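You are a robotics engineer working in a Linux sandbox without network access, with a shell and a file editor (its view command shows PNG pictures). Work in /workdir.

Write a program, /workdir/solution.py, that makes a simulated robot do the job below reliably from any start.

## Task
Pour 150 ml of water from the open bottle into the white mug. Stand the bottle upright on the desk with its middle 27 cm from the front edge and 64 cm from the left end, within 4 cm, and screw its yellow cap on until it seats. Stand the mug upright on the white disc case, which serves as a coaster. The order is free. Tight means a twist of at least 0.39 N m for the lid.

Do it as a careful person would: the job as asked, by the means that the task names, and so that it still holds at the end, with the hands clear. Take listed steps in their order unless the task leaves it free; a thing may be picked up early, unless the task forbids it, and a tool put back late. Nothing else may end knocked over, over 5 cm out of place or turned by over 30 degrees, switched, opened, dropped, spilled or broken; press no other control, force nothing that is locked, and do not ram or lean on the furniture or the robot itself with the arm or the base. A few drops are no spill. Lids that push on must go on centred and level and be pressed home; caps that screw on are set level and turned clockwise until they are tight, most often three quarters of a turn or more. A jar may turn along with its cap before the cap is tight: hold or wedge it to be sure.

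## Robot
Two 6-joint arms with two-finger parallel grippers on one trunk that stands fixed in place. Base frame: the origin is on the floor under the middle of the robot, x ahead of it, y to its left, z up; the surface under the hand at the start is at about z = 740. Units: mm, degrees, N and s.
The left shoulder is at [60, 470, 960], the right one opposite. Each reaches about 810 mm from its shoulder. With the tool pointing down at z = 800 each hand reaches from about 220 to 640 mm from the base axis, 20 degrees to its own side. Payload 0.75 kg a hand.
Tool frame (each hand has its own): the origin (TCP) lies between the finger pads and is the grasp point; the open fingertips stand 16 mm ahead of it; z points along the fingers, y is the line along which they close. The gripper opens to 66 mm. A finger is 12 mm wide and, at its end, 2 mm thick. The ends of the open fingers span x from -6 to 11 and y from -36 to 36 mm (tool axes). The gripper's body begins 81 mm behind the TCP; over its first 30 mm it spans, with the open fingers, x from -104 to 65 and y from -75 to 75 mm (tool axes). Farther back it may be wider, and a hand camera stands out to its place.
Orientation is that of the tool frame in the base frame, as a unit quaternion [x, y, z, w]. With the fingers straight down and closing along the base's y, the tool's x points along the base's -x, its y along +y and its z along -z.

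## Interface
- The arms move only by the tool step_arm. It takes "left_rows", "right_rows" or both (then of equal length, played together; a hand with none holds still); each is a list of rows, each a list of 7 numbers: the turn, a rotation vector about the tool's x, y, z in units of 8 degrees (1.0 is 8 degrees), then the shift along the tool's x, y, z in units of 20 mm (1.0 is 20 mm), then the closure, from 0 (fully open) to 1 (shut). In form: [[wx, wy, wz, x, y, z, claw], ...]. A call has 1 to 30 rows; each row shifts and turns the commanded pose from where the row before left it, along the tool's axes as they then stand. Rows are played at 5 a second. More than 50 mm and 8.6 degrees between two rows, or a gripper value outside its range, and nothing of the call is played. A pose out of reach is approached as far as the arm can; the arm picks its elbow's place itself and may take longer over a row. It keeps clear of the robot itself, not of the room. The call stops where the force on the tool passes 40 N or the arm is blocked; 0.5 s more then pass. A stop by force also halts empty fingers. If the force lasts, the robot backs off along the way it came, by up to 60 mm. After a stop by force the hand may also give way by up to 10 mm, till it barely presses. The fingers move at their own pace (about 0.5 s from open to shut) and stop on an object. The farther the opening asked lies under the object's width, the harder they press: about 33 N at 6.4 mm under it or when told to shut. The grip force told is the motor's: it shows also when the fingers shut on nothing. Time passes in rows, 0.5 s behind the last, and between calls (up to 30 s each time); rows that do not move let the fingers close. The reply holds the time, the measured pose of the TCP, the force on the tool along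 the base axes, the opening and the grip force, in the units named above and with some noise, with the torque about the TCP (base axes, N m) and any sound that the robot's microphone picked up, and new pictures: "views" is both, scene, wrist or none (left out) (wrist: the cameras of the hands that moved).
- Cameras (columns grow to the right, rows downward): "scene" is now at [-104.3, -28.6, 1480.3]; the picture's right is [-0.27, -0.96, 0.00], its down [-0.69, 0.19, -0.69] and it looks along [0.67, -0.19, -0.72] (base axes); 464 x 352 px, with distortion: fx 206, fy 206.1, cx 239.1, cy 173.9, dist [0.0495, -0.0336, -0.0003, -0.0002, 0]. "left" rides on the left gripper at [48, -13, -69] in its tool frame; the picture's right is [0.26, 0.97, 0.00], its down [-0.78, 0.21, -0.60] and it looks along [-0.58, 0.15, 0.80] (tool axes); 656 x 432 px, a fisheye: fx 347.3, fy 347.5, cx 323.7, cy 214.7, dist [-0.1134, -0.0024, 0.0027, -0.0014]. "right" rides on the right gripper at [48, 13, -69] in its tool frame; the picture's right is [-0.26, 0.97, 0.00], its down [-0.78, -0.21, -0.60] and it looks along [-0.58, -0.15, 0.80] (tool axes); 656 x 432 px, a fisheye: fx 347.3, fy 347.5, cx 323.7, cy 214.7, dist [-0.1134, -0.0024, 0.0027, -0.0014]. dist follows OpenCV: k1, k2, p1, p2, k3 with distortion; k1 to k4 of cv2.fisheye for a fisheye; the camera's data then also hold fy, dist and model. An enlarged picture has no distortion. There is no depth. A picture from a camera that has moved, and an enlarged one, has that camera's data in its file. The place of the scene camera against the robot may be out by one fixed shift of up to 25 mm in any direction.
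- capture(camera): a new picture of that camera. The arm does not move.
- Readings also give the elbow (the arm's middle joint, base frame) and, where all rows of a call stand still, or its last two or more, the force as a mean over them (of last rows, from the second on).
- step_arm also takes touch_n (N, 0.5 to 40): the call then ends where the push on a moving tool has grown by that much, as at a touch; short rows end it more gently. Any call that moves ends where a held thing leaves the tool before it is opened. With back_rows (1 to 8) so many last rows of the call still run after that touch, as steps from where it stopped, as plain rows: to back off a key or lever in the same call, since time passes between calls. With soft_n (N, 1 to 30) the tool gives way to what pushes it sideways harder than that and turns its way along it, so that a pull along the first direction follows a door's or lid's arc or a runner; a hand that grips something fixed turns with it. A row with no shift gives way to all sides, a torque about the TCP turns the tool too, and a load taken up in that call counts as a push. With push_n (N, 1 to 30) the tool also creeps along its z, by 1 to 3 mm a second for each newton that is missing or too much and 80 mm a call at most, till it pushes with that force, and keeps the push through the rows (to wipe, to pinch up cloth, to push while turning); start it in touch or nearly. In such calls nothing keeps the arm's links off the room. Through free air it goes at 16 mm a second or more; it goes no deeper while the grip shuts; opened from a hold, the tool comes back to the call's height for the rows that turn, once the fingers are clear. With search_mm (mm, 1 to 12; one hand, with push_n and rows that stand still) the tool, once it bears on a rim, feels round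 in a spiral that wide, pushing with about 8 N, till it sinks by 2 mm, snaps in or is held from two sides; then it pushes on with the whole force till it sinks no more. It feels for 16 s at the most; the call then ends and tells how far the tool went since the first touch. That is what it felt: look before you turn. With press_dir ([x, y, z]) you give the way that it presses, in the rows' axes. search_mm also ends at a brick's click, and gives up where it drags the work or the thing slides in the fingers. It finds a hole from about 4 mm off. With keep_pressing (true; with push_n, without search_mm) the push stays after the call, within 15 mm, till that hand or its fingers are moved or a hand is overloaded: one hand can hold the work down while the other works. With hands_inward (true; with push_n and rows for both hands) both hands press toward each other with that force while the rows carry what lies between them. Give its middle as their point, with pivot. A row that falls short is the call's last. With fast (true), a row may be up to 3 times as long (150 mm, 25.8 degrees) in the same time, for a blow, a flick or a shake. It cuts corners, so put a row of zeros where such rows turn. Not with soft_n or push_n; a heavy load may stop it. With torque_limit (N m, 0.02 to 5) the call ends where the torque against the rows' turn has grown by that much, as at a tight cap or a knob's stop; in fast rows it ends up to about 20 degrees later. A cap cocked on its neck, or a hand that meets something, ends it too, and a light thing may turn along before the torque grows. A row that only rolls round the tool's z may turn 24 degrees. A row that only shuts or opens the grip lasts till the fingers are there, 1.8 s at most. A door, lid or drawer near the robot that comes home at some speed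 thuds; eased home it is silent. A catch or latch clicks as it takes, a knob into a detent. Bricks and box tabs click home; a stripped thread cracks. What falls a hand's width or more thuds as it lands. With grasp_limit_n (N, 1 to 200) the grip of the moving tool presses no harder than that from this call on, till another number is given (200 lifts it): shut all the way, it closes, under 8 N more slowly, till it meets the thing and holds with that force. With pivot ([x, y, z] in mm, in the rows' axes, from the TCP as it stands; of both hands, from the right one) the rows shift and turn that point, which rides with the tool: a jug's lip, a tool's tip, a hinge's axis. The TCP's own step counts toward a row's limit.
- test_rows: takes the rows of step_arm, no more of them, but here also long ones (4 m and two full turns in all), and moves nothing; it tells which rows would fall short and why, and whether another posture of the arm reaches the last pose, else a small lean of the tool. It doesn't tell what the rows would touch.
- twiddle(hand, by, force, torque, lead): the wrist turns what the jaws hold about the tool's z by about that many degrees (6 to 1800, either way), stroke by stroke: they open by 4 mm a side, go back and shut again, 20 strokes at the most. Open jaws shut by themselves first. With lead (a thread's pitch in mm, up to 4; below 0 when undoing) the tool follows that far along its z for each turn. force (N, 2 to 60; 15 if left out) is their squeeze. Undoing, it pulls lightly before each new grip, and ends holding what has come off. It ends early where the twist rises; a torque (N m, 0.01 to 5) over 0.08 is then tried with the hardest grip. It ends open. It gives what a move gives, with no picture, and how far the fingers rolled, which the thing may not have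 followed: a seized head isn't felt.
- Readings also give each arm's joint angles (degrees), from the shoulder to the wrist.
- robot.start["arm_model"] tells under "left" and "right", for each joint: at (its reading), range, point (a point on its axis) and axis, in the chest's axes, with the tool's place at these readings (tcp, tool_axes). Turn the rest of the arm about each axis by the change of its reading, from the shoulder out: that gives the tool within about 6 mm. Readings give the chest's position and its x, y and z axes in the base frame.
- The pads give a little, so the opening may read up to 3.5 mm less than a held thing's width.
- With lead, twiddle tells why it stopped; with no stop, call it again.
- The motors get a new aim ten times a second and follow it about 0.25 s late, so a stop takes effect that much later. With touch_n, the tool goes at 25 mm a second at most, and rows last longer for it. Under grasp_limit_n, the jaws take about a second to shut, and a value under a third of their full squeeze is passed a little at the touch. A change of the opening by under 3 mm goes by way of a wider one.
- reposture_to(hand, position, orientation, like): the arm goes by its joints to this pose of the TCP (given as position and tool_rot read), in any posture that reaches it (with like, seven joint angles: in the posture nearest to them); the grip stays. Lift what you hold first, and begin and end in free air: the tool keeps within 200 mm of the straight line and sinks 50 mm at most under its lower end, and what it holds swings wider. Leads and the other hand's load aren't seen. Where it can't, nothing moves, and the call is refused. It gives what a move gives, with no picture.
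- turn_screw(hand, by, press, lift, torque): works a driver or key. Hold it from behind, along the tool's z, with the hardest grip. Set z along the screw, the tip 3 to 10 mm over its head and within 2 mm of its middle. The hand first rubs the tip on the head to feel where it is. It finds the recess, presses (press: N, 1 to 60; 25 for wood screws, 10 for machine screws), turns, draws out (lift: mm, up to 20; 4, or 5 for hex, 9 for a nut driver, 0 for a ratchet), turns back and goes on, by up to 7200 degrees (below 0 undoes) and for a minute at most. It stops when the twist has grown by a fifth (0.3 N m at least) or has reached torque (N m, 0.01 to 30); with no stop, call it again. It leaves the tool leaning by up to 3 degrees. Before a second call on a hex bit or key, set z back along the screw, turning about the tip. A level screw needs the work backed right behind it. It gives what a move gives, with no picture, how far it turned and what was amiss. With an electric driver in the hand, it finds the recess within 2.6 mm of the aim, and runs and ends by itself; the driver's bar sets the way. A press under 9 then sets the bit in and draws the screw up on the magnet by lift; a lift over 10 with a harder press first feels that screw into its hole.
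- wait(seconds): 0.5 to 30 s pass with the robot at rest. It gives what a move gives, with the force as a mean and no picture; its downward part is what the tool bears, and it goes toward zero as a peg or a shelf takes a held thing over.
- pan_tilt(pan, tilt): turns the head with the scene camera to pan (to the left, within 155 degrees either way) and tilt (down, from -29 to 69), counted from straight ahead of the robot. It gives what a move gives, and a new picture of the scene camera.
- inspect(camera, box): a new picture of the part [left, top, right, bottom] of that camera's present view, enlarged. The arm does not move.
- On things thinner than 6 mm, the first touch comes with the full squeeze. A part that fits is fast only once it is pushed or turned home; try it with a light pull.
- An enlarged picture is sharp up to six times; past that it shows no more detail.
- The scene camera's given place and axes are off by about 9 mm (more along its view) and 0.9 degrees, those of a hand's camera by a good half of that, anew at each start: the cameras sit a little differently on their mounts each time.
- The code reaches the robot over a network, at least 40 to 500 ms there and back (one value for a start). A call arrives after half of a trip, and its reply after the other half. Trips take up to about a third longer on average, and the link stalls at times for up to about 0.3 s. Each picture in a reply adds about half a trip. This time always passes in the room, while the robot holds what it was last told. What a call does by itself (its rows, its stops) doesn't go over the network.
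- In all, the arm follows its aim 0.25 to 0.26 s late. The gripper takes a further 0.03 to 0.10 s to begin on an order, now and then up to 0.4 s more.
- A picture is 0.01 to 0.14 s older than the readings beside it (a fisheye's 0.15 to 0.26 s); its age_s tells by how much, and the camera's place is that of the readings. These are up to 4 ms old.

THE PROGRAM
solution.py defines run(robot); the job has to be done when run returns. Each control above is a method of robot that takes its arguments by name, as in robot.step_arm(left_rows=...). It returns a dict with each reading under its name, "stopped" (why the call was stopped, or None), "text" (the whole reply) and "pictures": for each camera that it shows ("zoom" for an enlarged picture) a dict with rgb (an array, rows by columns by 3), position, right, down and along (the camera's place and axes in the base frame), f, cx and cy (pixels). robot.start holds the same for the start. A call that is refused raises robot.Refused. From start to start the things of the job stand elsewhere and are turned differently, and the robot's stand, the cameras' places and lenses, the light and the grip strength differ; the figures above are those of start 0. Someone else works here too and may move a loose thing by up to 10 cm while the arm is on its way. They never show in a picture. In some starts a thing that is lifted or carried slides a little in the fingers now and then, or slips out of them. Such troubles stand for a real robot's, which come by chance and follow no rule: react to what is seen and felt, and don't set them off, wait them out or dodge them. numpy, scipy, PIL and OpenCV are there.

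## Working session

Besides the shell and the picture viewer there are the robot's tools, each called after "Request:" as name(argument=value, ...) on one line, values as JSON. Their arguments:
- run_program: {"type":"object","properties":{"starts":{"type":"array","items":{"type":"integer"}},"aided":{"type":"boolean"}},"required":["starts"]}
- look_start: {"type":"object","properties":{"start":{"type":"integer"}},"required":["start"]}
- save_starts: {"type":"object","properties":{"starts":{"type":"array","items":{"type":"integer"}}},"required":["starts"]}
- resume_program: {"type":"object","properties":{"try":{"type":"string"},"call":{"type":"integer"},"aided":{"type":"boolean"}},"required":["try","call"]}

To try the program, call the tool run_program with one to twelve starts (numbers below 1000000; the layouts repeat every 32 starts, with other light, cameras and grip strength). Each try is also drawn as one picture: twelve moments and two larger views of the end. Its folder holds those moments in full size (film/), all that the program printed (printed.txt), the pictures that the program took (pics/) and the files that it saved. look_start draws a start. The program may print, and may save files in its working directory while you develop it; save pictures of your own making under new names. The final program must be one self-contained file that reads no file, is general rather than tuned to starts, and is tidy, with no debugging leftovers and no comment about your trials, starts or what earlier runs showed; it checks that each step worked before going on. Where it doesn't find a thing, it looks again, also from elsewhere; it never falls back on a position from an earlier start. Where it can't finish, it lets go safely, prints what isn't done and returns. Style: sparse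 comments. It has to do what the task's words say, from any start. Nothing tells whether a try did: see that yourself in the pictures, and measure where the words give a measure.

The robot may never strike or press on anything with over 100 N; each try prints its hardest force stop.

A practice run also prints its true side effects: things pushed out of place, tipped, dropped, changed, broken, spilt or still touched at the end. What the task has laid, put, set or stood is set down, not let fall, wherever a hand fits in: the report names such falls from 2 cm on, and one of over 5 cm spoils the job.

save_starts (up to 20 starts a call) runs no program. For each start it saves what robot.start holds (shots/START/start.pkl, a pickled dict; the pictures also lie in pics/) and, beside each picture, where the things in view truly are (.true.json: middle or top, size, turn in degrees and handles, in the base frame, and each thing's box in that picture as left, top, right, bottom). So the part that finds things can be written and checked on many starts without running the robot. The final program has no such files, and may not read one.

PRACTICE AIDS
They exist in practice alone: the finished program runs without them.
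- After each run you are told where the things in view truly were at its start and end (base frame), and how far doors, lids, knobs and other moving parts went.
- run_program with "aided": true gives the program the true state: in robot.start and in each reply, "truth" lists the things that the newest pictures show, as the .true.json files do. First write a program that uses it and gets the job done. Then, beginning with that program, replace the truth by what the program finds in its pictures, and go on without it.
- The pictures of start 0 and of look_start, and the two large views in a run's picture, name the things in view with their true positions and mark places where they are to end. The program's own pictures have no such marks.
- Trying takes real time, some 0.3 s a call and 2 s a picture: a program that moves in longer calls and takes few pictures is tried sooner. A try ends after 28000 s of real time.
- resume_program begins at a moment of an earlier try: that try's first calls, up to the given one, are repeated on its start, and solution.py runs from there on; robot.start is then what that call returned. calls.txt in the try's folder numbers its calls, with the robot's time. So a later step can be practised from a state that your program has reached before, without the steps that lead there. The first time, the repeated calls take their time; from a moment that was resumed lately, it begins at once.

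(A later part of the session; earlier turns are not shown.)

```bash
cd /workdir && sed -n 1,470p solution.py
```

```text
"""Stands the mug on the disc case, pours 150 ml into it, caps the bottle and stands it in its place.

Things are found by fitting their outlines to the pictures. Units: mm, degrees, N.
"""
from collections import namedtuple
from itertools import product

import cv2
import numpy as np
from scipy.spatial.transform import Rotation as Rot

UP = np.array([0.0, 0.0, 1.0])


class Missed(Exception):
    pass


class Jolted(Missed):
    pass


def check(ok, trouble):
    if not ok:
        raise Missed(trouble)


def unit(v):
    v = np.asarray(v, float)
    return v / np.linalg.norm(v, axis=-1, keepdims=True)


def turn(axis, deg):
    return Rot.from_rotvec(unit(axis) * np.radians(deg)).as_matrix()


def spun(w):
    return Rot.from_rotvec(w, degrees=True).as_matrix()


def rotvec(R):
    return Rot.from_matrix(R).as_rotvec(degrees=True)


def upright(up):
    return spun(np.degrees(np.cross(UP, up)))


def along(heading):
    return np.array([np.cos(np.radians(heading)), np.sin(np.radians(heading)), 0.0])


def bearing(v):
    return np.degrees(np.arctan2(v[1], v[0]))


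def apart(a, b):
    return np.linalg.norm((np.asarray(a) - b)[..., :2], axis=-1)


def on_level(eye, through, z):
    return eye + (through - eye) * (z - eye[2]) / (through[2] - eye[2])


def crossing(eye, through, other_eye, other_through):
    """The point of the first line of sight that is nearest to the second."""
    share = np.linalg.lstsq(np.c_[through - eye, other_eye - other_through], other_eye - eye, rcond=None)[0][0]
    return eye + share * (through - eye)


def attitude(heading, lean):
    """The tool's axes when it leans from straight down toward the heading."""
    return turn(UP, heading) @ turn([0, 1, 0], -lean) @ np.diag([-1.0, 1.0, -1.0])


class Pose:
    def __init__(self, p, R=np.eye(3), score=0.0):
        self.p, self.R, self.score = np.array(p, float), R, score

    def __call__(self, P):
        return np.asarray(P, float) @ self.R.T + self.p

    def local(self, P):
        return (np.asarray(P, float) - self.p) @ self.R

    def __mul__(self, other):
        return Pose(self(other.p), self.R @ other.R)

    def inverse(self):
        return Pose(-self.p @ self.R, self.R.T)

    def moved(self, by):
        return Pose(self.p + by, self.R)

    def toward(self, other, n):
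        w = rotvec(other.R @ self.R.T)
        return [Pose(self.p + (other.p - self.p) * t, spun(w * t) @ self.R) for t in np.arange(1, n + 1) / n]

    @property
    def up(self):
        return self.R[:, 2]


class View:
    def __init__(self, pic):
        self.rgb = pic.get("rgb")
        self.p = np.array(pic["position"], float)
        self.R = Rot.from_matrix(np.array([pic["right"], pic["down"], pic["along"]], float).T).as_matrix()
        self.K = np.array([[pic["f"], 0, pic["cx"]], [0, pic.get("fy", pic["f"]), pic["cy"]], [0, 0, 1.0]])
        self.model = pic.get("model")
        self.dist = np.array(pic.get("dist", np.zeros(5)), float)
        self.cache = {}

    def blurred(self, sigma):
        sigma = round(sigma, 1)
        if sigma not in self.cache:
            if 0 not in self.cache:
                self.cache[0] = channels(self.rgb)
            self.cache[sigma] = cv2.GaussianBlur(self.cache[0], (0, 0), sigma)
        return self.cache[sigma]

    def shows(self, uv):
        return (uv > 2).all(-1) & (uv < np.array(self.rgb.shape[1::-1]) - 3).all(-1)

    def scale(self, p):
        return np.sqrt(abs(np.linalg.det(self.pixel(p + self.across(p)) - self.pixel(p))))

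    def across(self, p):
        z = unit(p - self.p)
        x = unit(np.cross(self.R[:, 1], z))
        return np.array([x, np.cross(z, x)])

    def pixel(self, P):
        P = np.asarray(P, float)
        c = (P.reshape(-1, 3) - self.p) @ self.R
        d = self.dist
        if self.model == "fisheye":
            r = np.maximum(np.hypot(c[:, 0], c[:, 1]), 1e-9)
            t = np.arctan2(r, c[:, 2])
            t2 = np.minimum(t * t, 2.2)
            xy = c[:, :2] * (t * (1 + t2 * (d[0] + t2 * (d[1] + t2 * (d[2] + t2 * d[3])))) / r)[:, None]
        else:
            xy = c[:, :2] / np.maximum(c[:, 2:], 1e-6)
            r2 = np.minimum((xy ** 2).sum(1, keepdims=True), 2.5)
            xy = xy * (1 + r2 * (d[0] + r2 * d[1]))
        return (xy * np.diag(self.K)[:2] + self.K[:2, 2]).reshape(P.shape[:-1] + (2,))


LIGHT, GREEN, YELLOW, ANY = range(4)
FULL = np.array([0.12, 0.15, 0.25, 0.15])


def channels(rgb):
    """Brightness, greenness, yellowness and blueness, with the colour cast taken out."""
    c = np.log(rgb.astype(np.float32) + 10)
    light = c.mean(-1)
    some = c[::3, ::3].reshape(-1, 3)
    colour = np.ptp(some, axis=1)
    pale = some[colour <= max(0.6, np.percentile(colour, 20))]
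    bright = pale[pale.mean(1) >= np.percentile(pale.mean(1), 60)]
    r, g, b = np.moveaxis(c - np.median(bright, axis=0), -1, 0)
    return np.dstack([light, np.maximum(g - np.maximum(r, b), 0), np.maximum(np.minimum(r, g) - b, 0), b - r])


def sample(img, uv):
    flat = np.clip(uv, -9999, 9999).astype(np.float32).reshape(-1, 2)
    n = len(flat)
    flat = np.pad(flat, ((0, -n % 1024), (0, 0))).reshape(-1, 1024, 2)
    out = cv2.remap(img, flat, None, cv2.INTER_LINEAR, borderMode=cv2.BORDER_REPLICATE)
    return out.reshape((-1,) + img.shape[2:])[:n].reshape(uv.shape[:-1] + img.shape[2:])


# An outline is an array of rows: point, direction, inward side, and the channel that is stronger inside.

def line(a, b, inward, kind, n=12):
    a, b = np.asarray(a, float), np.asarray(b, float)
    P = a + (b - a) * np.linspace(0, 1, n)[:, None]
    return np.c_[P, np.tile(np.r_[unit(b - a), unit(inward), kind], (n, 1))]


def arc(r, z, mid, half, inward, kind, n=24):
    a = mid + np.radians(half) * (np.arange(n) + 0.5 - n / 2) * 2 / n
    out = np.c_[np.cos(a), np.sin(a), 0 * a]
    return np.c_[r * out + z * UP, np.cross(UP, out), inward[0] * out + inward[1] * UP, np.full(n, kind)]


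def flanks(r, z0, z1, eye, kind, n=12):
    mid, half = facing(r, eye)
    outs = [along(np.degrees(mid) + s * half) for s in (1, -1)]
    return np.vstack([line(r * o + z0 * UP, r * o + z1 * UP, -o, kind, n) for o in outs])


def facing(r, eye):
    return np.arctan2(eye[1], eye[0]), np.degrees(np.arccos(min(r / np.hypot(*eye[:2]), 0.95)))


def outline(view, shape, pose):
    E = shape(pose.local(view.p))
    P = pose(E[:, :3])
    uv = view.pixel(P)
    t = unit(view.pixel(P + 0.1 * E[:, 3:6] @ pose.R.T) - uv + 1e-9)
    n = np.c_[t[:, 1], -t[:, 0]]
    n *= np.where(((view.pixel(P + 0.1 * E[:, 6:9] @ pose.R.T) - uv) * n).sum(1) < 0, -1, 1)[:, None]
    return P, uv, n, E[:, 9].astype(int)


def contrast(view, img, uv, n, kind, gap):
    d = sample(img, uv + gap * n) - sample(img, uv - gap * n)
    d[..., ANY] = np.abs(d[..., LIGHT]) + np.abs(d[..., ANY])
    d = np.take_along_axis(d, np.broadcast_to(kind, d.shape[:-1])[..., None], -1)[..., 0]
    return d / FULL[kind] * view.shows(uv)


def search(view, shape, pose, shifts, step):
    P, _, n, kind = outline(view, shape, pose)
    px = max(step * view.scale(P.mean(0)), 1.4)
    img = view.blurred(0.45 * px)
    return np.concatenate([
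        np.clip(contrast(view, img, view.pixel(P + part[:, None]), n, kind, 0.6 * px), -1, 1).mean(1)
        for part in np.array_split(shifts, len(shifts) // 2000 + 1)])


def fit(view, shape, pose, slack, reaches=(4, 3, 2, 1.2, 0.8)):
    """Draws the outline onto the nearest edges; slack is how freely the pose may shift and turn."""
    slack = np.maximum(np.array(slack, float), 1e-4)
    total = np.zeros(6)
    for reach in reaches:
        P, uv, n, kind = outline(view, shape, pose)
        pivot = P.mean(0)
        scale = view.scale(pivot)
        px = max(reach * scale, 2.0)
        offsets, gap = np.linspace(-px, px, 41), max(px / 6, 1.0)
        c = contrast(view, view.blurred(0.6 * gap), uv + offsets[:, None, None] * n, n, kind, gap)
        peak = (np.sign(c) * np.sqrt(np.abs(c)) * (1 - 0.25 * (offsets[:, None] / px) ** 2 * (reach > 1.5))).argmax(0)
        error, tolerance = offsets[peak] / scale, max(reach / 4, 0.6 / scale)
        weight = np.clip(c[peak, np.arange(len(P))], 0, 1) * (peak % 40 > 0)
        G = np.stack([((view.pixel(P + 0.1 * a) - uv) * n).sum(1) * 10 / scale for a in np.eye(3)], 1)
        J = np.c_[G @ pose.R, np.radians(np.cross(P - pivot, G)) @ pose.R]
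        x = np.zeros(6)
        for widen in (4, 3, 2, 1.5, 1, 1, 1):
            W = weight / (1 + ((error - J @ x) / (widen * tolerance)) ** 2) ** 2 / (3 * tolerance) ** 2
            x = np.linalg.solve(J.T * W @ J + np.diag(slack ** -2), J.T @ (W * error) - total / slack ** 2)
        total += x
        dR = spun(pose.R @ x[3:])
        score = (weight * (np.abs(error - J @ x) < 2 * tolerance)).sum() / max(view.shows(uv).sum(), 30)
        pose = Pose(pivot + dR @ (pose.p - pivot) + pose.R @ x[:3], dR @ pose.R, score)
    return pose


def grid(*spans):
    axes = [np.arange(-round(half / step), round(half / step) + 1) * step for half, step in spans]
    return np.stack(np.meshgrid(*axes), -1).reshape(-1, len(spans)).astype(float)


def sight_grid(view, p, across, step, deep, deep_step):
    return grid((across, step), (across, step), (deep, deep_step)) @ np.vstack([view.across(p), unit(p - view.p)])


def finger_shape(width):
    E = []
    for s in (1, -1):
        near, far = np.array([7.5, s * width / 2, 16]), np.array([-2.5, s * width / 2, 16])
        outer = near + [0, s * 1.55, 0]
        inner_run, outer_run = np.array([-0.352, s * 0.096, -1]), np.array([0.199, s * 0.439, -1])
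        E += [line(far + inner_run, far + 20 * inner_run, [0, -s, 0], LIGHT),
              line(far + [1, 0, 0], near - [1, 0, 0], [0, -s, 0], LIGHT),
              line(outer + outer_run, outer + 20 * outer_run, [1, 0, 0.3], LIGHT)]
    return lambda eye: np.vstack(E)


LABEL_R, LABEL_LOW, LABEL_HIGH = 32.4, 63.5, 112.4
RING_R, RING_LOW, RING_HIGH = 15.6, 198.1, 201.8


def label_shape(eye):
    mid, half = facing(LABEL_R, eye)
    half -= 4
    return np.vstack([arc(LABEL_R, LABEL_LOW, mid, half, (0, 1), GREEN, 32),
                      arc(LABEL_R, LABEL_HIGH - 1.3, mid, half, (0, 1), GREEN),
                      arc(LABEL_R, LABEL_HIGH, mid, half, (0, -1), GREEN, 12),
                      flanks(LABEL_R, LABEL_LOW + 1, LABEL_HIGH - 1, eye, ANY, 16)])


def ring_shape(eye):
    mid, half = facing(RING_R, eye)
    return np.vstack([arc(RING_R, RING_LOW, mid, half - 4, (0, 1), YELLOW, 20),
                      arc(RING_R, RING_HIGH, mid, half - 4, (0, -1), YELLOW, 20),
                      flanks(RING_R, RING_LOW + 1, RING_HIGH - 1, eye, YELLOW, 4)])


def bottle_shape(eye):
    return np.vstack([label_shape(eye), ring_shape(eye)])


MUG_R, MUG_H, MUG_WALL, MUG_FLOOR = 39.0, 95.0, 3.2, 5.5
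CASE = np.array([125.0, 142.0, 10.0])


def tube_side(C, T, radius, eye, toward, kind):
    n = unit(np.cross(T, C - eye))
    n *= np.sign((n * toward).sum(1))[:, None]
    return np.c_[C + radius * n, T, -n, np.full(len(C), kind)]


def rim_shape(eye):
    E = arc(MUG_R - MUG_WALL / 2, MUG_H - MUG_WALL / 2, 0, 180, (1, 0), LIGHT, 64)
    C, T, out = E[:, :3], E[:, 3:6], E[:, 6:9]
    near = (out * (eye - C)).sum(1) > 0
    return np.vstack([tube_side(C, T, MUG_WALL / 2, eye, -out, LIGHT)[near],
                      tube_side(C, T, MUG_WALL / 2, eye, out, ANY)[~near],
                      arc(MUG_R - MUG_WALL + 0.3, MUG_H - 1, np.arctan2(-eye[1], -eye[0]), 80, (1, 0), LIGHT)])


def mug_shape(eye):
    return np.vstack([rim_shape(eye), flanks(MUG_R, 8, MUG_H - 6, eye, ANY, 12)])


def case_shape(eye):
    E = []
    for a, b in ((0, 1), (1, 0)):
        for s in (1, -1):
            out, run = s * np.eye(3)[a], np.eye(3)[b] * (CASE[b] / 2 - 3)
            mid = out * (CASE[a] / 2 - 0.5) + CASE[2] * UP
            E.append(line(mid - out * 0.7 - run, mid - out * 0.7 + run, -out, LIGHT, 16))
            if eye @ out > CASE[a] / 2:
                mid = mid - CASE[2] * UP
            E.append(line(mid + out * 0.5 - run, mid + out * 0.5 + run, out, LIGHT, 16))
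    return np.vstack(E)


CAP_R, CAP_H = 15.6, 13.0
MOUTH, CROWN = 213.0, 217.5


def cap_shape(eye, low=0.0, high=CAP_H):
    mid, half = facing(CAP_R, eye)
    return np.vstack([arc(CAP_R - 0.7, high - 0.4, mid + np.pi, 175 - half, (-1, 0), YELLOW),
                      arc(CAP_R, low + 0.3, mid, half - 5, (-1, 0), YELLOW),
                      flanks(CAP_R, high - CAP_H + 1, high - 2, eye, YELLOW, 4)])


def crown_shape(eye):
    return cap_shape(eye, RING_LOW, CROWN)


def collar_shape(eye):
    mid = np.arctan2(eye[1], eye[0])
    return np.vstack([arc(RING_R - 0.2, RING_LOW + 0.5, mid, 85, (-1, 0), YELLOW, 36),
                      arc(RING_R - 1.1, RING_HIGH, mid, 85, (1, 0), YELLOW, 36)])


# least, sure: scores of a fit; posts: upright cylinders (x, top, radius) that the hands keep clear of
Kind = namedtuple("Kind", "name shapes low high radius grain least sure posts")
BOTTLE = Kind("bottle", (label_shape, bottle_shape), 60, 205, 35, 2.0, 0.3, 0.42, ((0, 150, 33), (0, 185, 26), (0, 220, 17)))
MUG = Kind("mug", (rim_shape, mug_shape), 0, 95, 45, 2.0, 0.45, 0.55, ((0, 95, 40), (50, 84, 9), (66, 80, 12)))
COASTER = Kind("disc case", (case_shape,), 0, 10, 95, 2.0, 0.42, 0.56, ())
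CAP = Kind("cap", (cap_shape,), 0, 13, 22, 1.5, 0.48, 0.6, ((0, 13, 16),))
NECK = Kind("bottle's neck", (collar_shape,), 198, 202, 22, 0.8, 0.48, 0.6, ())
TOP = Kind("cap on the bottle", (crown_shape,), 198, 218, 22, 1.5, 0.4, 0.53, ())


def best(view, shape, pose, shifts, step):
    score = search(view, shape, pose, shifts, step)
    return Pose(pose.p + shifts[score.argmax()], pose.R, score.max())


def find_edge(view, mid, inward, half):
    run = half * np.cross(UP, inward)
    shape = lambda eye: line(-run, run, inward, LIGHT, 60)
    shifts = grid((130, 2)) * inward
    found = max((best(view, shape, Pose(mid, turn(UP, a)), shifts, 3) for a in range(-12, 13)), key=lambda f: f.score)
    return fit(view, shape, found, (5, 5, 0, 0, 0, 1), (4, 3))


def case_guesses(view, middle, span):
    light = view.blurred(0.5)[..., LIGHT]
    lines = np.clip(cv2.morphologyEx(light, cv2.MORPH_BLACKHAT, np.ones((5, 5))) / 0.25, 0, 1)
    dark = np.float32(light < np.percentile(light, 75) - 0.45)
    maps = cv2.GaussianBlur(np.dstack([lines, dark]), (0, 0), 0.8)
    steps = np.arange(-span - 90, span + 90, 2.0)
    cells = np.stack(np.broadcast_arrays(steps[:, None], steps, CASE[2]), -1)
    a, b = (CASE[:2] / 4).round().astype(int) * 2
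    border = np.zeros((a + 9, b + 9), np.float32)
    border[:], border[3:-3, 3:-3], border[6:-6, 6:-6], border[9:-9, 9:-9] = -0.5, 1, -0.5, 0
    found = []
    for yaw in range(-90, 90, 3):
        frame = Pose(middle, turn(UP, yaw))
        top = sample(maps, view.pixel(frame(cells)))
        score = cv2.filter2D(top[..., 0], -1, border) / (6 * (a + b)) - 0.5 * cv2.blur(top[..., 1], (b, a))
        score[apart(cells, 0) > span] = -1
        for _ in range(3):
            cell = cells.reshape(-1, 3)[score.argmax()]
            found.append(Pose(frame(cell - CASE[2] * UP), frame.R, score.max()))
            score[apart(cells, cell) < 20] = -1
    return distinct(found, 5)


def distinct(found, n, gap=15):
    kept = []
    for pose in sorted(found, key=lambda f: -f.score):
        if len(kept) < n and all(np.linalg.norm(pose.p - k.p) > gap for k in kept):
            kept.append(pose)
    return kept


def likely(view, shape, pose, shifts, step, n, gap=15):
    score = search(view, shape, pose, shifts, step)
    return distinct([Pose(pose.p + shifts[i], pose.R, score[i]) for i in np.argsort(score)[-200 * n:]], n, gap)


def guesses(view, kind, middle, span):
    if kind is COASTER:
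        return case_guesses(view, middle, span)
    shape = bottle_shape if kind is BOTTLE else kind.shapes[0]
    return likely(view, shape, Pose(middle), grid((span, 2.5), (span, 2.5), (0, 1)), 2.5, 3)


def handle_scores(view, mug, yaws):
    a = np.radians(np.linspace(-55, 80, 16))
    middle, run = np.c_[44 + 27 * np.cos(a), 0 * a, 51 + 27 * np.sin(a)], np.c_[-np.sin(a), 0 * a, np.cos(a)]
    img = view.blurred(max(0.9 * view.scale(mug.p), 0.7))
    read = lambda P: sample(img, view.pixel(mug(P)))[..., [LIGHT, ANY]]
    eye = mug.local(view.p)
    glaze = np.median(read(arc(MUG_R - 1.5, MUG_H, 0, 180, (1, 0), 0)[:, :3]), axis=0)
    scores = []
    for yaw in yaws:
        C, T = middle @ turn(UP, yaw).T, run @ turn(UP, yaw).T
        n = unit(np.cross(T, C - eye))
        path = C[:, None] + np.arange(2, 90, 3)[:, None] * unit(eye - C)[:, None]
        open_view = ~((np.hypot(path[..., 0], path[..., 1]) < MUG_R + 3) & (path[..., 2] < MUG_H + 3)).any(1)
        step = [np.abs(read(C + s * 7.5 * n) - read(C + s * 3.5 * n)) @ [1, 2] for s in (1, -1)]
        rough = np.abs(read(C + 3 * T) - read(C - 3 * T)) @ [1, 2]
        alike = np.exp(-(((read(C) - glaze) / [0.5, 0.06]) ** 2).sum(1))
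        evidence = np.clip((np.sqrt(step[0] * step[1]) - rough) / 0.1, -0.3, 1) * alike
        scores.append((evidence * open_view).sum() / len(a) + 0.15 * (1 - open_view.mean()))
    return np.array(scores)


def waterline(view, mug):
    """The height at which the mug's far wall turns bluish and dark, and how clearly."""
    eye = mug.local(view.p)
    heights = np.arange(4, MUG_H - 8, 0.5)
    wall = arc(MUG_R - MUG_WALL, 0, np.arctan2(-eye[1], -eye[0]), 55, (1, 0), 0, 56)[:, :3] + heights[:, None, None] * UP
    gate = wall + (eye - wall) * (MUG_H - wall[..., 2:]) / (eye[2] - wall[..., 2:])
    c = sample(view.blurred(0.8), view.pixel(mug(wall)))
    seen = np.hypot(gate[..., 0], gate[..., 1]) < MUG_R - MUG_WALL - 1.5
    step = c[:-5] - c[5:]
    vote = np.minimum(np.clip(step[..., ANY] / 0.04, -1, 1), np.clip(-step[..., LIGHT] / 0.06, -1, 1)) * seen[:-5]
    score = vote.sum(1) / np.maximum(seen[:-5].sum(1), 20)
    near = np.abs(np.arange(len(score)) - score.argmax()) <= 4
    weight = np.maximum(score - 0.5 * score.max(), 1e-9) * near
    return (heights[:-5] + 1.25) @ weight / weight.sum(), score.max()


def enlarge(robot, camera, view, points, margin):
    points = np.asarray(points, float).reshape(-1, 3)
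    uv = view.pixel((points[:, None] + margin * np.vstack([np.eye(3), -np.eye(3)])).reshape(-1, 3))
    size = np.array(view.rgb.shape[1::-1], float)
    half = np.clip(np.ptp(uv, axis=0), size / 6, size) / 2
    mid = np.clip((uv.min(0) + uv.max(0)) / 2, half, size - half)
    return View(robot.inspect(camera=camera, box=[float(x) for x in (*(mid - half), *(mid + half))])["pictures"]["zoom"])


class Head:
    def __init__(self, robot):
        self.robot = robot
        self.view = None

    def face(self, pan=0, tilt=48):
        self.view = View(self.robot.pan_tilt(pan=pan, tilt=tilt)["pictures"]["scene"])
```

```bash
cd /workdir && sed -n 470,900p solution.py
```

```text
        self.view = View(self.robot.pan_tilt(pan=pan, tilt=tilt)["pictures"]["scene"])

    def look(self, points, margin):
        return enlarge(self.robot, "scene", self.view, points, margin)

    def see(self, kind, guess, span=0):
        view = self.look(guess([kind.low * UP, kind.high * UP]), kind.radius + span + 15)
        if span:
            guess = best(view, kind.shapes[-1], guess, grid((span, 1.5), (span, 1.5), (0, 1)), 1.5)
        found = fit(view, kind.shapes[-1], guess, (30, 30, 30, 0.5, 0.5, 3 * (kind is COASTER)))
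        if kind is MUG:
            yaws = np.arange(0, 360, 4)
            found.R = turn(UP, yaws[handle_scores(view, Pose(found.p), yaws).argmax()])
        return found


DESK_Z, SAFE_Z, EASY_REACH = 740.0, 1055.0, 585.0
STAND_FRONT, STAND_TOP = 170.0, 835.0
# balls (x, y, z, radius) that enclose the open hand, in tool axes
HAND = np.array([[2, 35, 8, 8], [2, -35, 8, 8], [0, 45, -30, 18], [0, -45, -30, 18], [0, 55, -75, 25], [0, -55, -75, 25],
                 [0, 55, -105, 25], [0, -55, -105, 25], [45, 0, -85, 25], [-80, 0, -100, 28], [-40, 0, -110, 35],
                 [0, 0, -120, 50], [0, 0, -160, 45], [0, 0, -200, 50]], float)


class Arm:
    def __init__(self, robot, side):
        self.robot, self.side = robot, side
        self.outward = 1 if side == "left" else -1
        model = robot.start["arm_model"][side]
        joints = np.array([model["point"][i] for i in (1, 3, 5)] + [model["tcp"]]) + robot.start["chest position"]
        self.shoulder, self.links = joints[0], np.linalg.norm(np.diff(joints, axis=0), axis=1)
        self.take(robot.start)
        self.aim = self.goal = self.pose
        self.claw, self.opening = 0.0, 66
        self.lens = robot.start["pictures"][side]
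        view = View(self.lens)
        self.told = self.mount = self.pose.inverse() * Pose(view.p, view.R)
        self.bias = np.zeros(3)
        self.parked = None
        self.way_back = None

    def take(self, reply):
        s = self.side
        self.reply = reply
        self.pose = Pose(reply[s + "_position"], Rot.from_quat(reply[s + "_tool_rot"]).as_matrix())
        self.roll = reply[s + "_joint angles"][-1]
        self.width = reply[s + "_width"]
        self.twist = -np.array(reply[s + "_ft_torque"]) @ self.pose.up
        self.push = reply[s + "_ft_force"][2]
        return reply

    @property
    def eye(self):
        return self.pose * self.mount

    def radial(self, p):
        return bearing(p - self.shoulder)

    def wrist(self, pose):
        return pose.p - self.links[2] * pose.up - self.shoulder

    def drawn_in(self, pose):
        wrist = self.wrist(pose)
        excess = np.hypot(*wrist[:2]) - np.sqrt(EASY_REACH ** 2 - wrist[2] ** 2)
        return pose.moved(-max(excess, 0) * along(bearing(wrist)))

    def posture(self, pose):
        """Balls round the hand and forearm, and the degrees left before the arm is stretched, folded or singular."""
        wrist = self.wrist(pose)
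        fold = np.degrees(np.arccos(min(np.linalg.norm(wrist) / self.links[:2].sum(), 1)))
        slope = np.degrees(np.arctan2(np.hypot(*wrist[:2]), wrist[2]))
        forearm = np.sin(np.radians(slope + fold)) * along(bearing(wrist)) + np.cos(np.radians(slope + fold)) * UP
        bend = np.degrees(np.arccos(np.clip(forearm @ pose.up, -1, 1)))
        balls = np.r_[np.c_[pose(HAND[:, :3]), HAND[:, 3]],
                      [[*(self.shoulder + wrist - back * forearm), 42] for back in (50, 100, 150, 200)]]
        return balls, min((fold - 12) / 2, 66 - fold, 78 - slope + fold, (bend - 12) / 2, 120 - bend)

    def room(self, poses, posts=()):
        """The least margin along these poses, in mm or fifths of a degree; below zero they won't do."""
        balls, ease = map(np.array, zip(*map(self.posture, poses)))
        gaps = [np.maximum(balls[..., 0] - STAND_FRONT, balls[..., 2] - STAND_TOP)]
        gaps += [np.maximum(apart(balls[..., :3], post[:3]) - post[3], balls[..., 2] - post[2]) for post in posts]
        return min((np.array(gaps) - balls[..., 3]).min() - 8, 5 * ease.min(), 20)

    def play(self, poses, rest=0, **options):
        rows, last = [], self.aim
        for pose in poses:
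            rows.append([*(rotvec(last.R.T @ pose.R) / 8), *(last.local(pose.p) / 20), self.claw])
            last = pose
        rows = np.array(rows + [[0] * 6 + [self.claw]] * rest).tolist()
        for i in range(0, len(rows), 30):
            reply = self.take(self.robot.step_arm(**{self.side + "_rows": rows[i:i + 30]}, **options))
            stopped = reply["stopped"] or poses and next((key for key in reply if "out of reach" in key), None)
            if stopped:
                self.aim = self.goal = self.pose
                raise (Jolted if "force" in stopped else Missed)(f"the {self.side} arm stopped: {stopped}")
        self.aim = last

    def through(self, poses, speed=35, spin=7, rest=0, within=None):
        """Moves by the poses, keeping the lead that the command needs over the soft joints."""
        shift, twist = self.aim.p - self.goal.p, self.aim.R @ self.goal.R.T
        steps = [self.aim]
        for pose in poses:
            a, b = steps[-1], Pose(pose.p + shift, twist @ pose.R)
            rows = max(1, np.linalg.norm(b.p - a.p) / speed, np.linalg.norm(rotvec(b.R @ a.R.T)) / spin)
            steps += a.toward(b, int(np.ceil(rows)))
        self.parked, self.goal = None, poses[-1]
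        self.play(steps[1:], max(rest, 2 if within else 0))
        if self.way_back:
            self.way_back = self.way_back + poses
        if within:
            self.trim(within)

    def go(self, pose, **options):
        downward = pose.p[2] < self.goal.p[2] - 3
        try:
            self.through([pose], **options)
        except Jolted:
            # Far out, the joints' friction alone can read as a force that stops the arm.
            if downward:
                raise
            self.through([pose], **options)

    def trim(self, within):
        for _ in range(6):
            d, w = self.goal.p - self.pose.p, rotvec(self.goal.R @ self.pose.R.T)
            if np.linalg.norm(d * [1, 1, 0.5]) < within and np.linalg.norm(w) < 0.5 + 0.4 * within:
                break
            aim = Pose(self.aim.p + np.clip(d * [0.8, 0.8, 0.6], -8, 8), spun(np.clip(0.6 * w, -2, 2)) @ self.aim.R)
            if np.linalg.norm(aim.p - self.goal.p - 15 * UP) > 45:
                break
            self.play([aim], 2)

    def catch_up(self, within):
        """Like trim, in one slow move that leaves the tool's turn as it is."""
        d = np.clip(self.goal.p - self.pose.p, -25, 25)
        if np.linalg.norm(d) > within:
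            self.play(self.aim.toward(self.aim.moved(0.85 * d), 5), 2)

    def roll_by(self, angle, pivot=(0, 0, 0), **options):
        centre, back = self.goal * Pose(pivot), Pose(pivot).inverse()
        self.through([centre * Pose([0, 0, 0], turn(UP, angle * t / 3)) * back for t in (1, 2, 3)], **options)

    def park(self, sideways=False):
        if self.parked is not sideways:
            if sideways:
                heading = -8 * self.outward
                pose = Pose(self.shoulder + 460 * along(heading) + 100 * UP, attitude(heading, 90))
            else:
                pose = Pose(self.shoulder + 340 * along(0) + 140 * UP, attitude(0, 0))
            self.take(self.robot.reposture_to(hand=self.side, position=pose.p.tolist(), like=[0, 20, 0, 100, 0, 0, 0],
                                              orientation=Rot.from_matrix(pose.R).as_quat().tolist()))
            self.aim = self.goal = pose
            self.parked = sideways

    def open(self, opening=None):
        self.opening = opening or self.opening
        self.claw, self.way_back = 1 - self.opening / 66, None
        self.play([], 4)

    def close(self, widths, gently=False):
        self.claw, self.widths = 1.0, widths
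        if gently:
            self.play([], 6, grasp_limit_n=8)
        self.play([], 5, grasp_limit_n=200)
        check(self.holds(), f"the {self.side} hand's grip missed")

    def holds(self):
        return self.claw == 1 and self.widths[0] < self.width < self.widths[1]

    def lift(self, height):
        self.way_back = [self.goal.moved(height * UP)]
        self.go(self.goal.moved(height * UP), speed=6, within=4)
        self.check_load()

    def check_load(self):
        check(self.holds(), f"the {self.side} hand lost what it held")

    def press(self, force, rows, **options):
        self.play([], rows, push_n=force, press_dir=(self.aim.R.T @ -UP).tolist(), **options)
        self.aim = self.goal = self.pose

    def sink(self, seat):
        """Lowers the tool in small steps that steer it sideways, until it bears lightly or is down at the seat."""
        self.goal, deepest = seat, self.aim.p[2] - (self.pose.p[2] - seat.p[2]) - 22
        for _ in range(20):
            d, w = seat.p - self.pose.p, rotvec(seat.R @ self.pose.R.T)
            if d[2] > -1.2 or self.aim.p[2] < deepest or self.push > 20:
                break
            down = 2.5 * (apart(d, 0) < 1.2 or d[2] > -SEAT - 1)
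            self.play([Pose(self.aim.p + np.clip(0.6 * d, -1.5, 1.5) * [1, 1, 0] - down * UP, spun(0.4 * w) @ self.aim.R)], 2)
        self.play([self.aim.moved(-3 * UP)], 2)

    def set_down(self):
        self.press(4, 22)
        self.way_back = None

    def leave(self):
        """Puts back what is still carried, lets go and withdraws upward."""
        if self.parked is not None:
            return
        if self.way_back is not None and self.holds():
            while self.way_back:
                rest = self.way_back[:-1]
                self.go(self.way_back[-1], speed=10, spin=4, within=8)
                self.way_back = rest
            self.set_down()
        self.way_back = None
        if self.width > 1:
            self.open()
        sideways = bool(self.goal.up[2] > -0.4)
        height = max(SAFE_Z - self.goal.p[2], 0)
        way = [self.goal.moved(min(h, height) * UP) for h in (40, 80, height)]
        if sideways:
            way[-1].R = attitude(bearing(self.goal.up), 90)
        way = [self.drawn_in(pose) for pose in way]
        self.through(way[:2], speed=5)
        self.go(way[2], speed=15)
        self.park(sideways)

    def look(self, points, margin):
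        view = View(self.lens)
        view.p, view.R = self.eye.p, self.eye.R
        view = enlarge(self.robot, self.side, view, points, margin)
        self.pose = Pose(view.p, view.R) * self.told.inverse()
        view.p, view.R = self.eye.p, self.eye.R
        return view

    def see(self, kind, guess, span=6, tilt=6):
        ends = guess([kind.low * UP, kind.high * UP])
        view, g = self.look(ends, kind.radius + span), kind.grain
        shifts = sight_grid(view, ends.mean(0), span, g, 0.7 * span, 3 * g)
        found = [guess] + likely(view, kind.shapes[0], guess, shifts, g, 1 + span // 5, 7 * g)
        for shape in kind.shapes:
            found = [fit(view, shape, f, (30, 30, 30, tilt, tilt, 0), g * np.array([2.5, 2, 1.5, 1, 0.6, 0.4])) for f in found]
        guess = max(found, key=lambda f: f.score)
        check(guess.score > (0.8 if span > 30 else 0.7) * kind.least, f"the {self.side} hand's camera lost sight of the {kind.name}")
        return guess

    def calibrate(self):
        """Finds the camera's true mount from the fingertips, seen against the bare desk."""
        for x, y, heading in ((280, 400, 80), (290, 350, 100), (300, 300, 60)):
            low = Pose([x, y * self.outward, DESK_Z + 100], attitude(-heading * self.outward, 0))
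            self.through([Pose([*low.p[:2], SAFE_Z], low.R), low], speed=45, spin=8, rest=5)
            view, shape = self.look(self.pose([[0, 42, 10], [0, -42, 10]]), 14), finger_shape(self.width)
            found = best(view, shape, self.pose, grid((16, 1.2), (16, 1.2), (16, 2)) @ view.R.T, 1.2)
            found = fit(view, shape, found, (9, 9, 9, 0.5, 0.5, 0.5), (2, 1.5, 1, 0.6, 0.4))
            self.go(Pose([*low.p[:2], SAFE_Z], low.R), speed=45)
            if found.score > 0.7:
                self.mount = found.inverse() * Pose(view.p, view.R)
                break
        self.park()


FROM_FRONT, FROM_LEFT = 270.0, 640.0
ML_PER_MM = np.pi * (MUG_R - MUG_WALL) ** 2 / 1e3
LEVEL, LEAST_LEVEL = MUG_FLOOR + 150 / ML_PER_MM, MUG_FLOOR + 140 / ML_PER_MM
REST_TILT, FIRST_TILT, LAST_TILT = 59.0, 79.5, 92.0
RISE = 9.0  # mm of level for each further degree of tilt, at the most
TIGHT, SEAT = 0.39, 7.0  # N m, and how far the cap sinks before its thread takes
TRIES = 8
GRIP_Z, CARRY, STAGE, SWING = 100.0, 25.0, 22.0, 5.0
BOTTLE_WIDTH, WALL_WIDTH, CAP_WIDTH = (48, 65), (1.5, 20), (22, 35)


def stood(kind, found, eye, z):
    """Slides what was found along the line of sight until it stands at the height z."""
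    half = (kind.low + kind.high) / 2 * found.up
    return Pose(on_level(eye, found.p + half, z + half[2]) - half, found.R, found.score)


def side_hold(bottle, heading, back=0.0, z=GRIP_Z, lean=80):
    plumb = upright(bottle.up)
    R = plumb @ attitude(heading, lean)
    return Pose(bottle.p + plumb @ (z * UP - back * along(heading)) - 2.5 * R[:, 0], R)


def side_way(bottle, heading):
    high = SAFE_Z - DESK_Z
    return [side_hold(bottle, heading, *stage)
            for stage in ((100, high, 90), (95, 120), (60, 170), (0, 170), (0, GRIP_Z), (0, high, 90))]


def rim_hold(mug, heading, side, lean):
    """Pinches the wall as deep as the leaning finger fits in, so that a sliding mug lands before it is out."""
    plumb, slope = upright(mug.up), np.tan(np.radians(lean + 15))
    depth = np.clip(46 / slope, 20, 36)
    run = depth * slope
    sag = 35 - np.sqrt(35 ** 2 - (run / 2 + 4) ** 2)
    tip = (MUG_H - depth) * UP + side * (37 - sag / 2) * along(heading + 90) + (run / 2 - 10) * along(heading)
    R = plumb @ attitude(heading, lean)
    return Pose(mug.p + plumb @ tip - R @ [7.5, 0, 16], R)


def top_hold(top, up, heading, above=0.0):
    return Pose(top + (6 + above) * up, upright(up) @ attitude(heading, 0))


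def route(start, end, centre, gap=145):
    """Stages from start to end that bend round the near side of the centre."""
    ends = [(max(apart(p, centre), gap), bearing(p - centre) % 360) for p in (start, end)]
    bow = np.array([start, *(centre + r * along(a) for r, a in np.linspace(*ends, 12)), end])
    length = np.r_[0, np.cumsum(apart(bow[1:], bow[:-1]))]
    marks = np.linspace(0, length[-1], int(length[-1] / STAGE) + 2)[1:]
    return [np.array([np.interp(m, length, bow[:, 0]), np.interp(m, length, bow[:, 1]), start[2]]) for m in marks]


Pinch = namedtuple("Pinch", "arm room cost first last side lean poses")


class Hold:
    """How the bottle sits in a hand."""

    def __init__(self, arm, bottle, heading):
        self.arm, self.heading = arm, heading
        self.plumb = turn(UP, -heading) @ upright(bottle.up) @ turn(UP, heading)
        self.inside = arm.pose.inverse() * Pose(bottle.p, turn(UP, heading) @ self.plumb)
        self.waist, self.width = self.inside(GRIP_Z * UP), arm.width

    def tool(self, waist, heading, tilt=0.0):
        R = turn(UP, heading) @ turn([1, 0, 0], tilt) @ self.plumb
        return Pose(waist + self.arm.bias - GRIP_Z * R[:, 2], R) * self.inside.inverse()

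    def bottle(self):
        return (self.arm.pose * self.inside).moved(-self.arm.bias)

    def renew(self):
        """Looks how the bottle sits now. It hangs low over the desk, so after a mishap it can go down right here."""
        self.arm.way_back = []
        self.arm.check_load()
        self.inside = self.arm.pose.inverse() * self.arm.see(BOTTLE, self.arm.pose * self.inside, 24)
        slid, self.width = np.linalg.norm(self.inside(GRIP_Z * UP) - self.waist), self.arm.width
        check(slid < 13, "the bottle has slid in the fingers")


class Job:
    def __init__(self, robot):
        self.robot, self.head = robot, Head(robot)
        self.arms = self.left, self.right = Arm(robot, "left"), Arm(robot, "right")
        self.desk, self.goal = DESK_Z, None
        self.at = {}
        self.level, self.capped, self.tight = 0.0, False, False

    # Places are kept as the scene camera sees them; arm.bias carries them over to an arm.

    def settle(self, kind, found, eye):
        raised = stood(kind, found, eye, self.desk + CASE[2])
        if kind is MUG and COASTER in self.at and apart(raised.p, self.at[COASTER].p) < CASE[0] / 2:
            return raised
        return stood(kind, found, eye, self.desk)

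    def spot(self, kind, guess, span=0):
        return self.settle(kind, self.head.see(kind, guess, span), self.head.view.p)

    def overview(self, eye, span):
        middle = np.array([470, -50, self.desk])
        return eye.look(middle + grid((span - 40, span - 40), (span, span), (0, 1)), 20), middle

    def scan(self, kind, view, middle, span):
        found = Pose(middle)
        for guess in guesses(view, kind, middle, span):
            found = max(found, self.spot(kind, guess), key=lambda f: f.score)
            if found.score > kind.sure:
                break
        return found

    def find(self, *kinds, needed=True):
        missing = list(kinds)
        for pan, span in ((0, 260), (-25, 320), (25, 320))[:3 if needed else 1]:
            if pan:
                self.head.face(pan)
            view, middle = self.overview(self.head, span)
            for kind in list(missing):
                found = self.scan(kind, view, middle, span)
                if found.score > kind.least:
                    self.at[kind] = found
                    missing.remove(kind)
            if pan:
                self.head.face()
            if not missing:
                return True
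        if needed:
            for kind in missing:
                self.find_by_hand(kind)
        return needed

    def find_by_hand(self, kind):
        for arm in self.arms:
            arm.park()
            arm.go(Pose([300, 190 * arm.outward - 50, SAFE_Z + 40], attitude(-35 * arm.outward, 0)), rest=5)
            view, middle = self.overview(arm, 260)
            fits = [fit(view, kind.shapes[-1], guess, (30, 30, 30, 5, 5, 3 * (kind is COASTER)))
                    for guess in guesses(view, kind, middle + arm.bias, 260)]
            found = max(fits, key=lambda f: f.score)
            arm.park()
            if found.score > kind.least:
                self.at[kind] = Pose([*(found.p - arm.bias)[:2], self.desk], found.R)
                return
        raise Missed(f"the {kind.name} is nowhere to be seen")

    def recheck(self, *kinds):
        """Stops the step if one of these has been moved; an arm may hide it, so it has to show elsewhere."""
        for kind in kinds:
            found = self.spot(kind, self.at[kind])
            if found.score < kind.sure:
                view, middle = self.overview(self.head, 260)
                found = self.scan(kind, view, self.at[kind].p, 130)
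            if found.score > kind.sure and apart(found.p, self.at[kind].p) > 12:
                self.at[kind] = found
                raise Missed(f"the {kind.name} has been moved")

    def sight(self, arm, kind):
        """Finds the thing with the hand's camera, and from that how the arm's readings lie against the scene camera."""
        found = arm.see(kind, Pose(self.at[kind].p + arm.bias), 55)
        self.recheck(kind)
        arm.bias = found.p - self.at[kind].p
        return found

    def posts(self, arm, *kinds):
        return [np.r_[self.at[kind]([x, 0, top]) + arm.bias, r] for kind in kinds for x, top, r in kind.posts]

    def measure_desk(self):
        self.head.face()
        self.find(BOTTLE, MUG)
        heights = [self.head.see(kind, self.at[kind]).p[2] for kind in (BOTTLE, MUG)]
        self.desk = np.clip(np.mean(heights), DESK_Z - 35, DESK_Z + 35)
        for arm in self.arms:
            arm.bias = (DESK_Z - self.desk) * UP
        self.find(BOTTLE, MUG, CAP)
        # The robot's stand hides the front edge, except far to the right.
        end_gap = self.desk_edge([430, 520], along(-90), 130, ((0, 48), (20, 48)))
```

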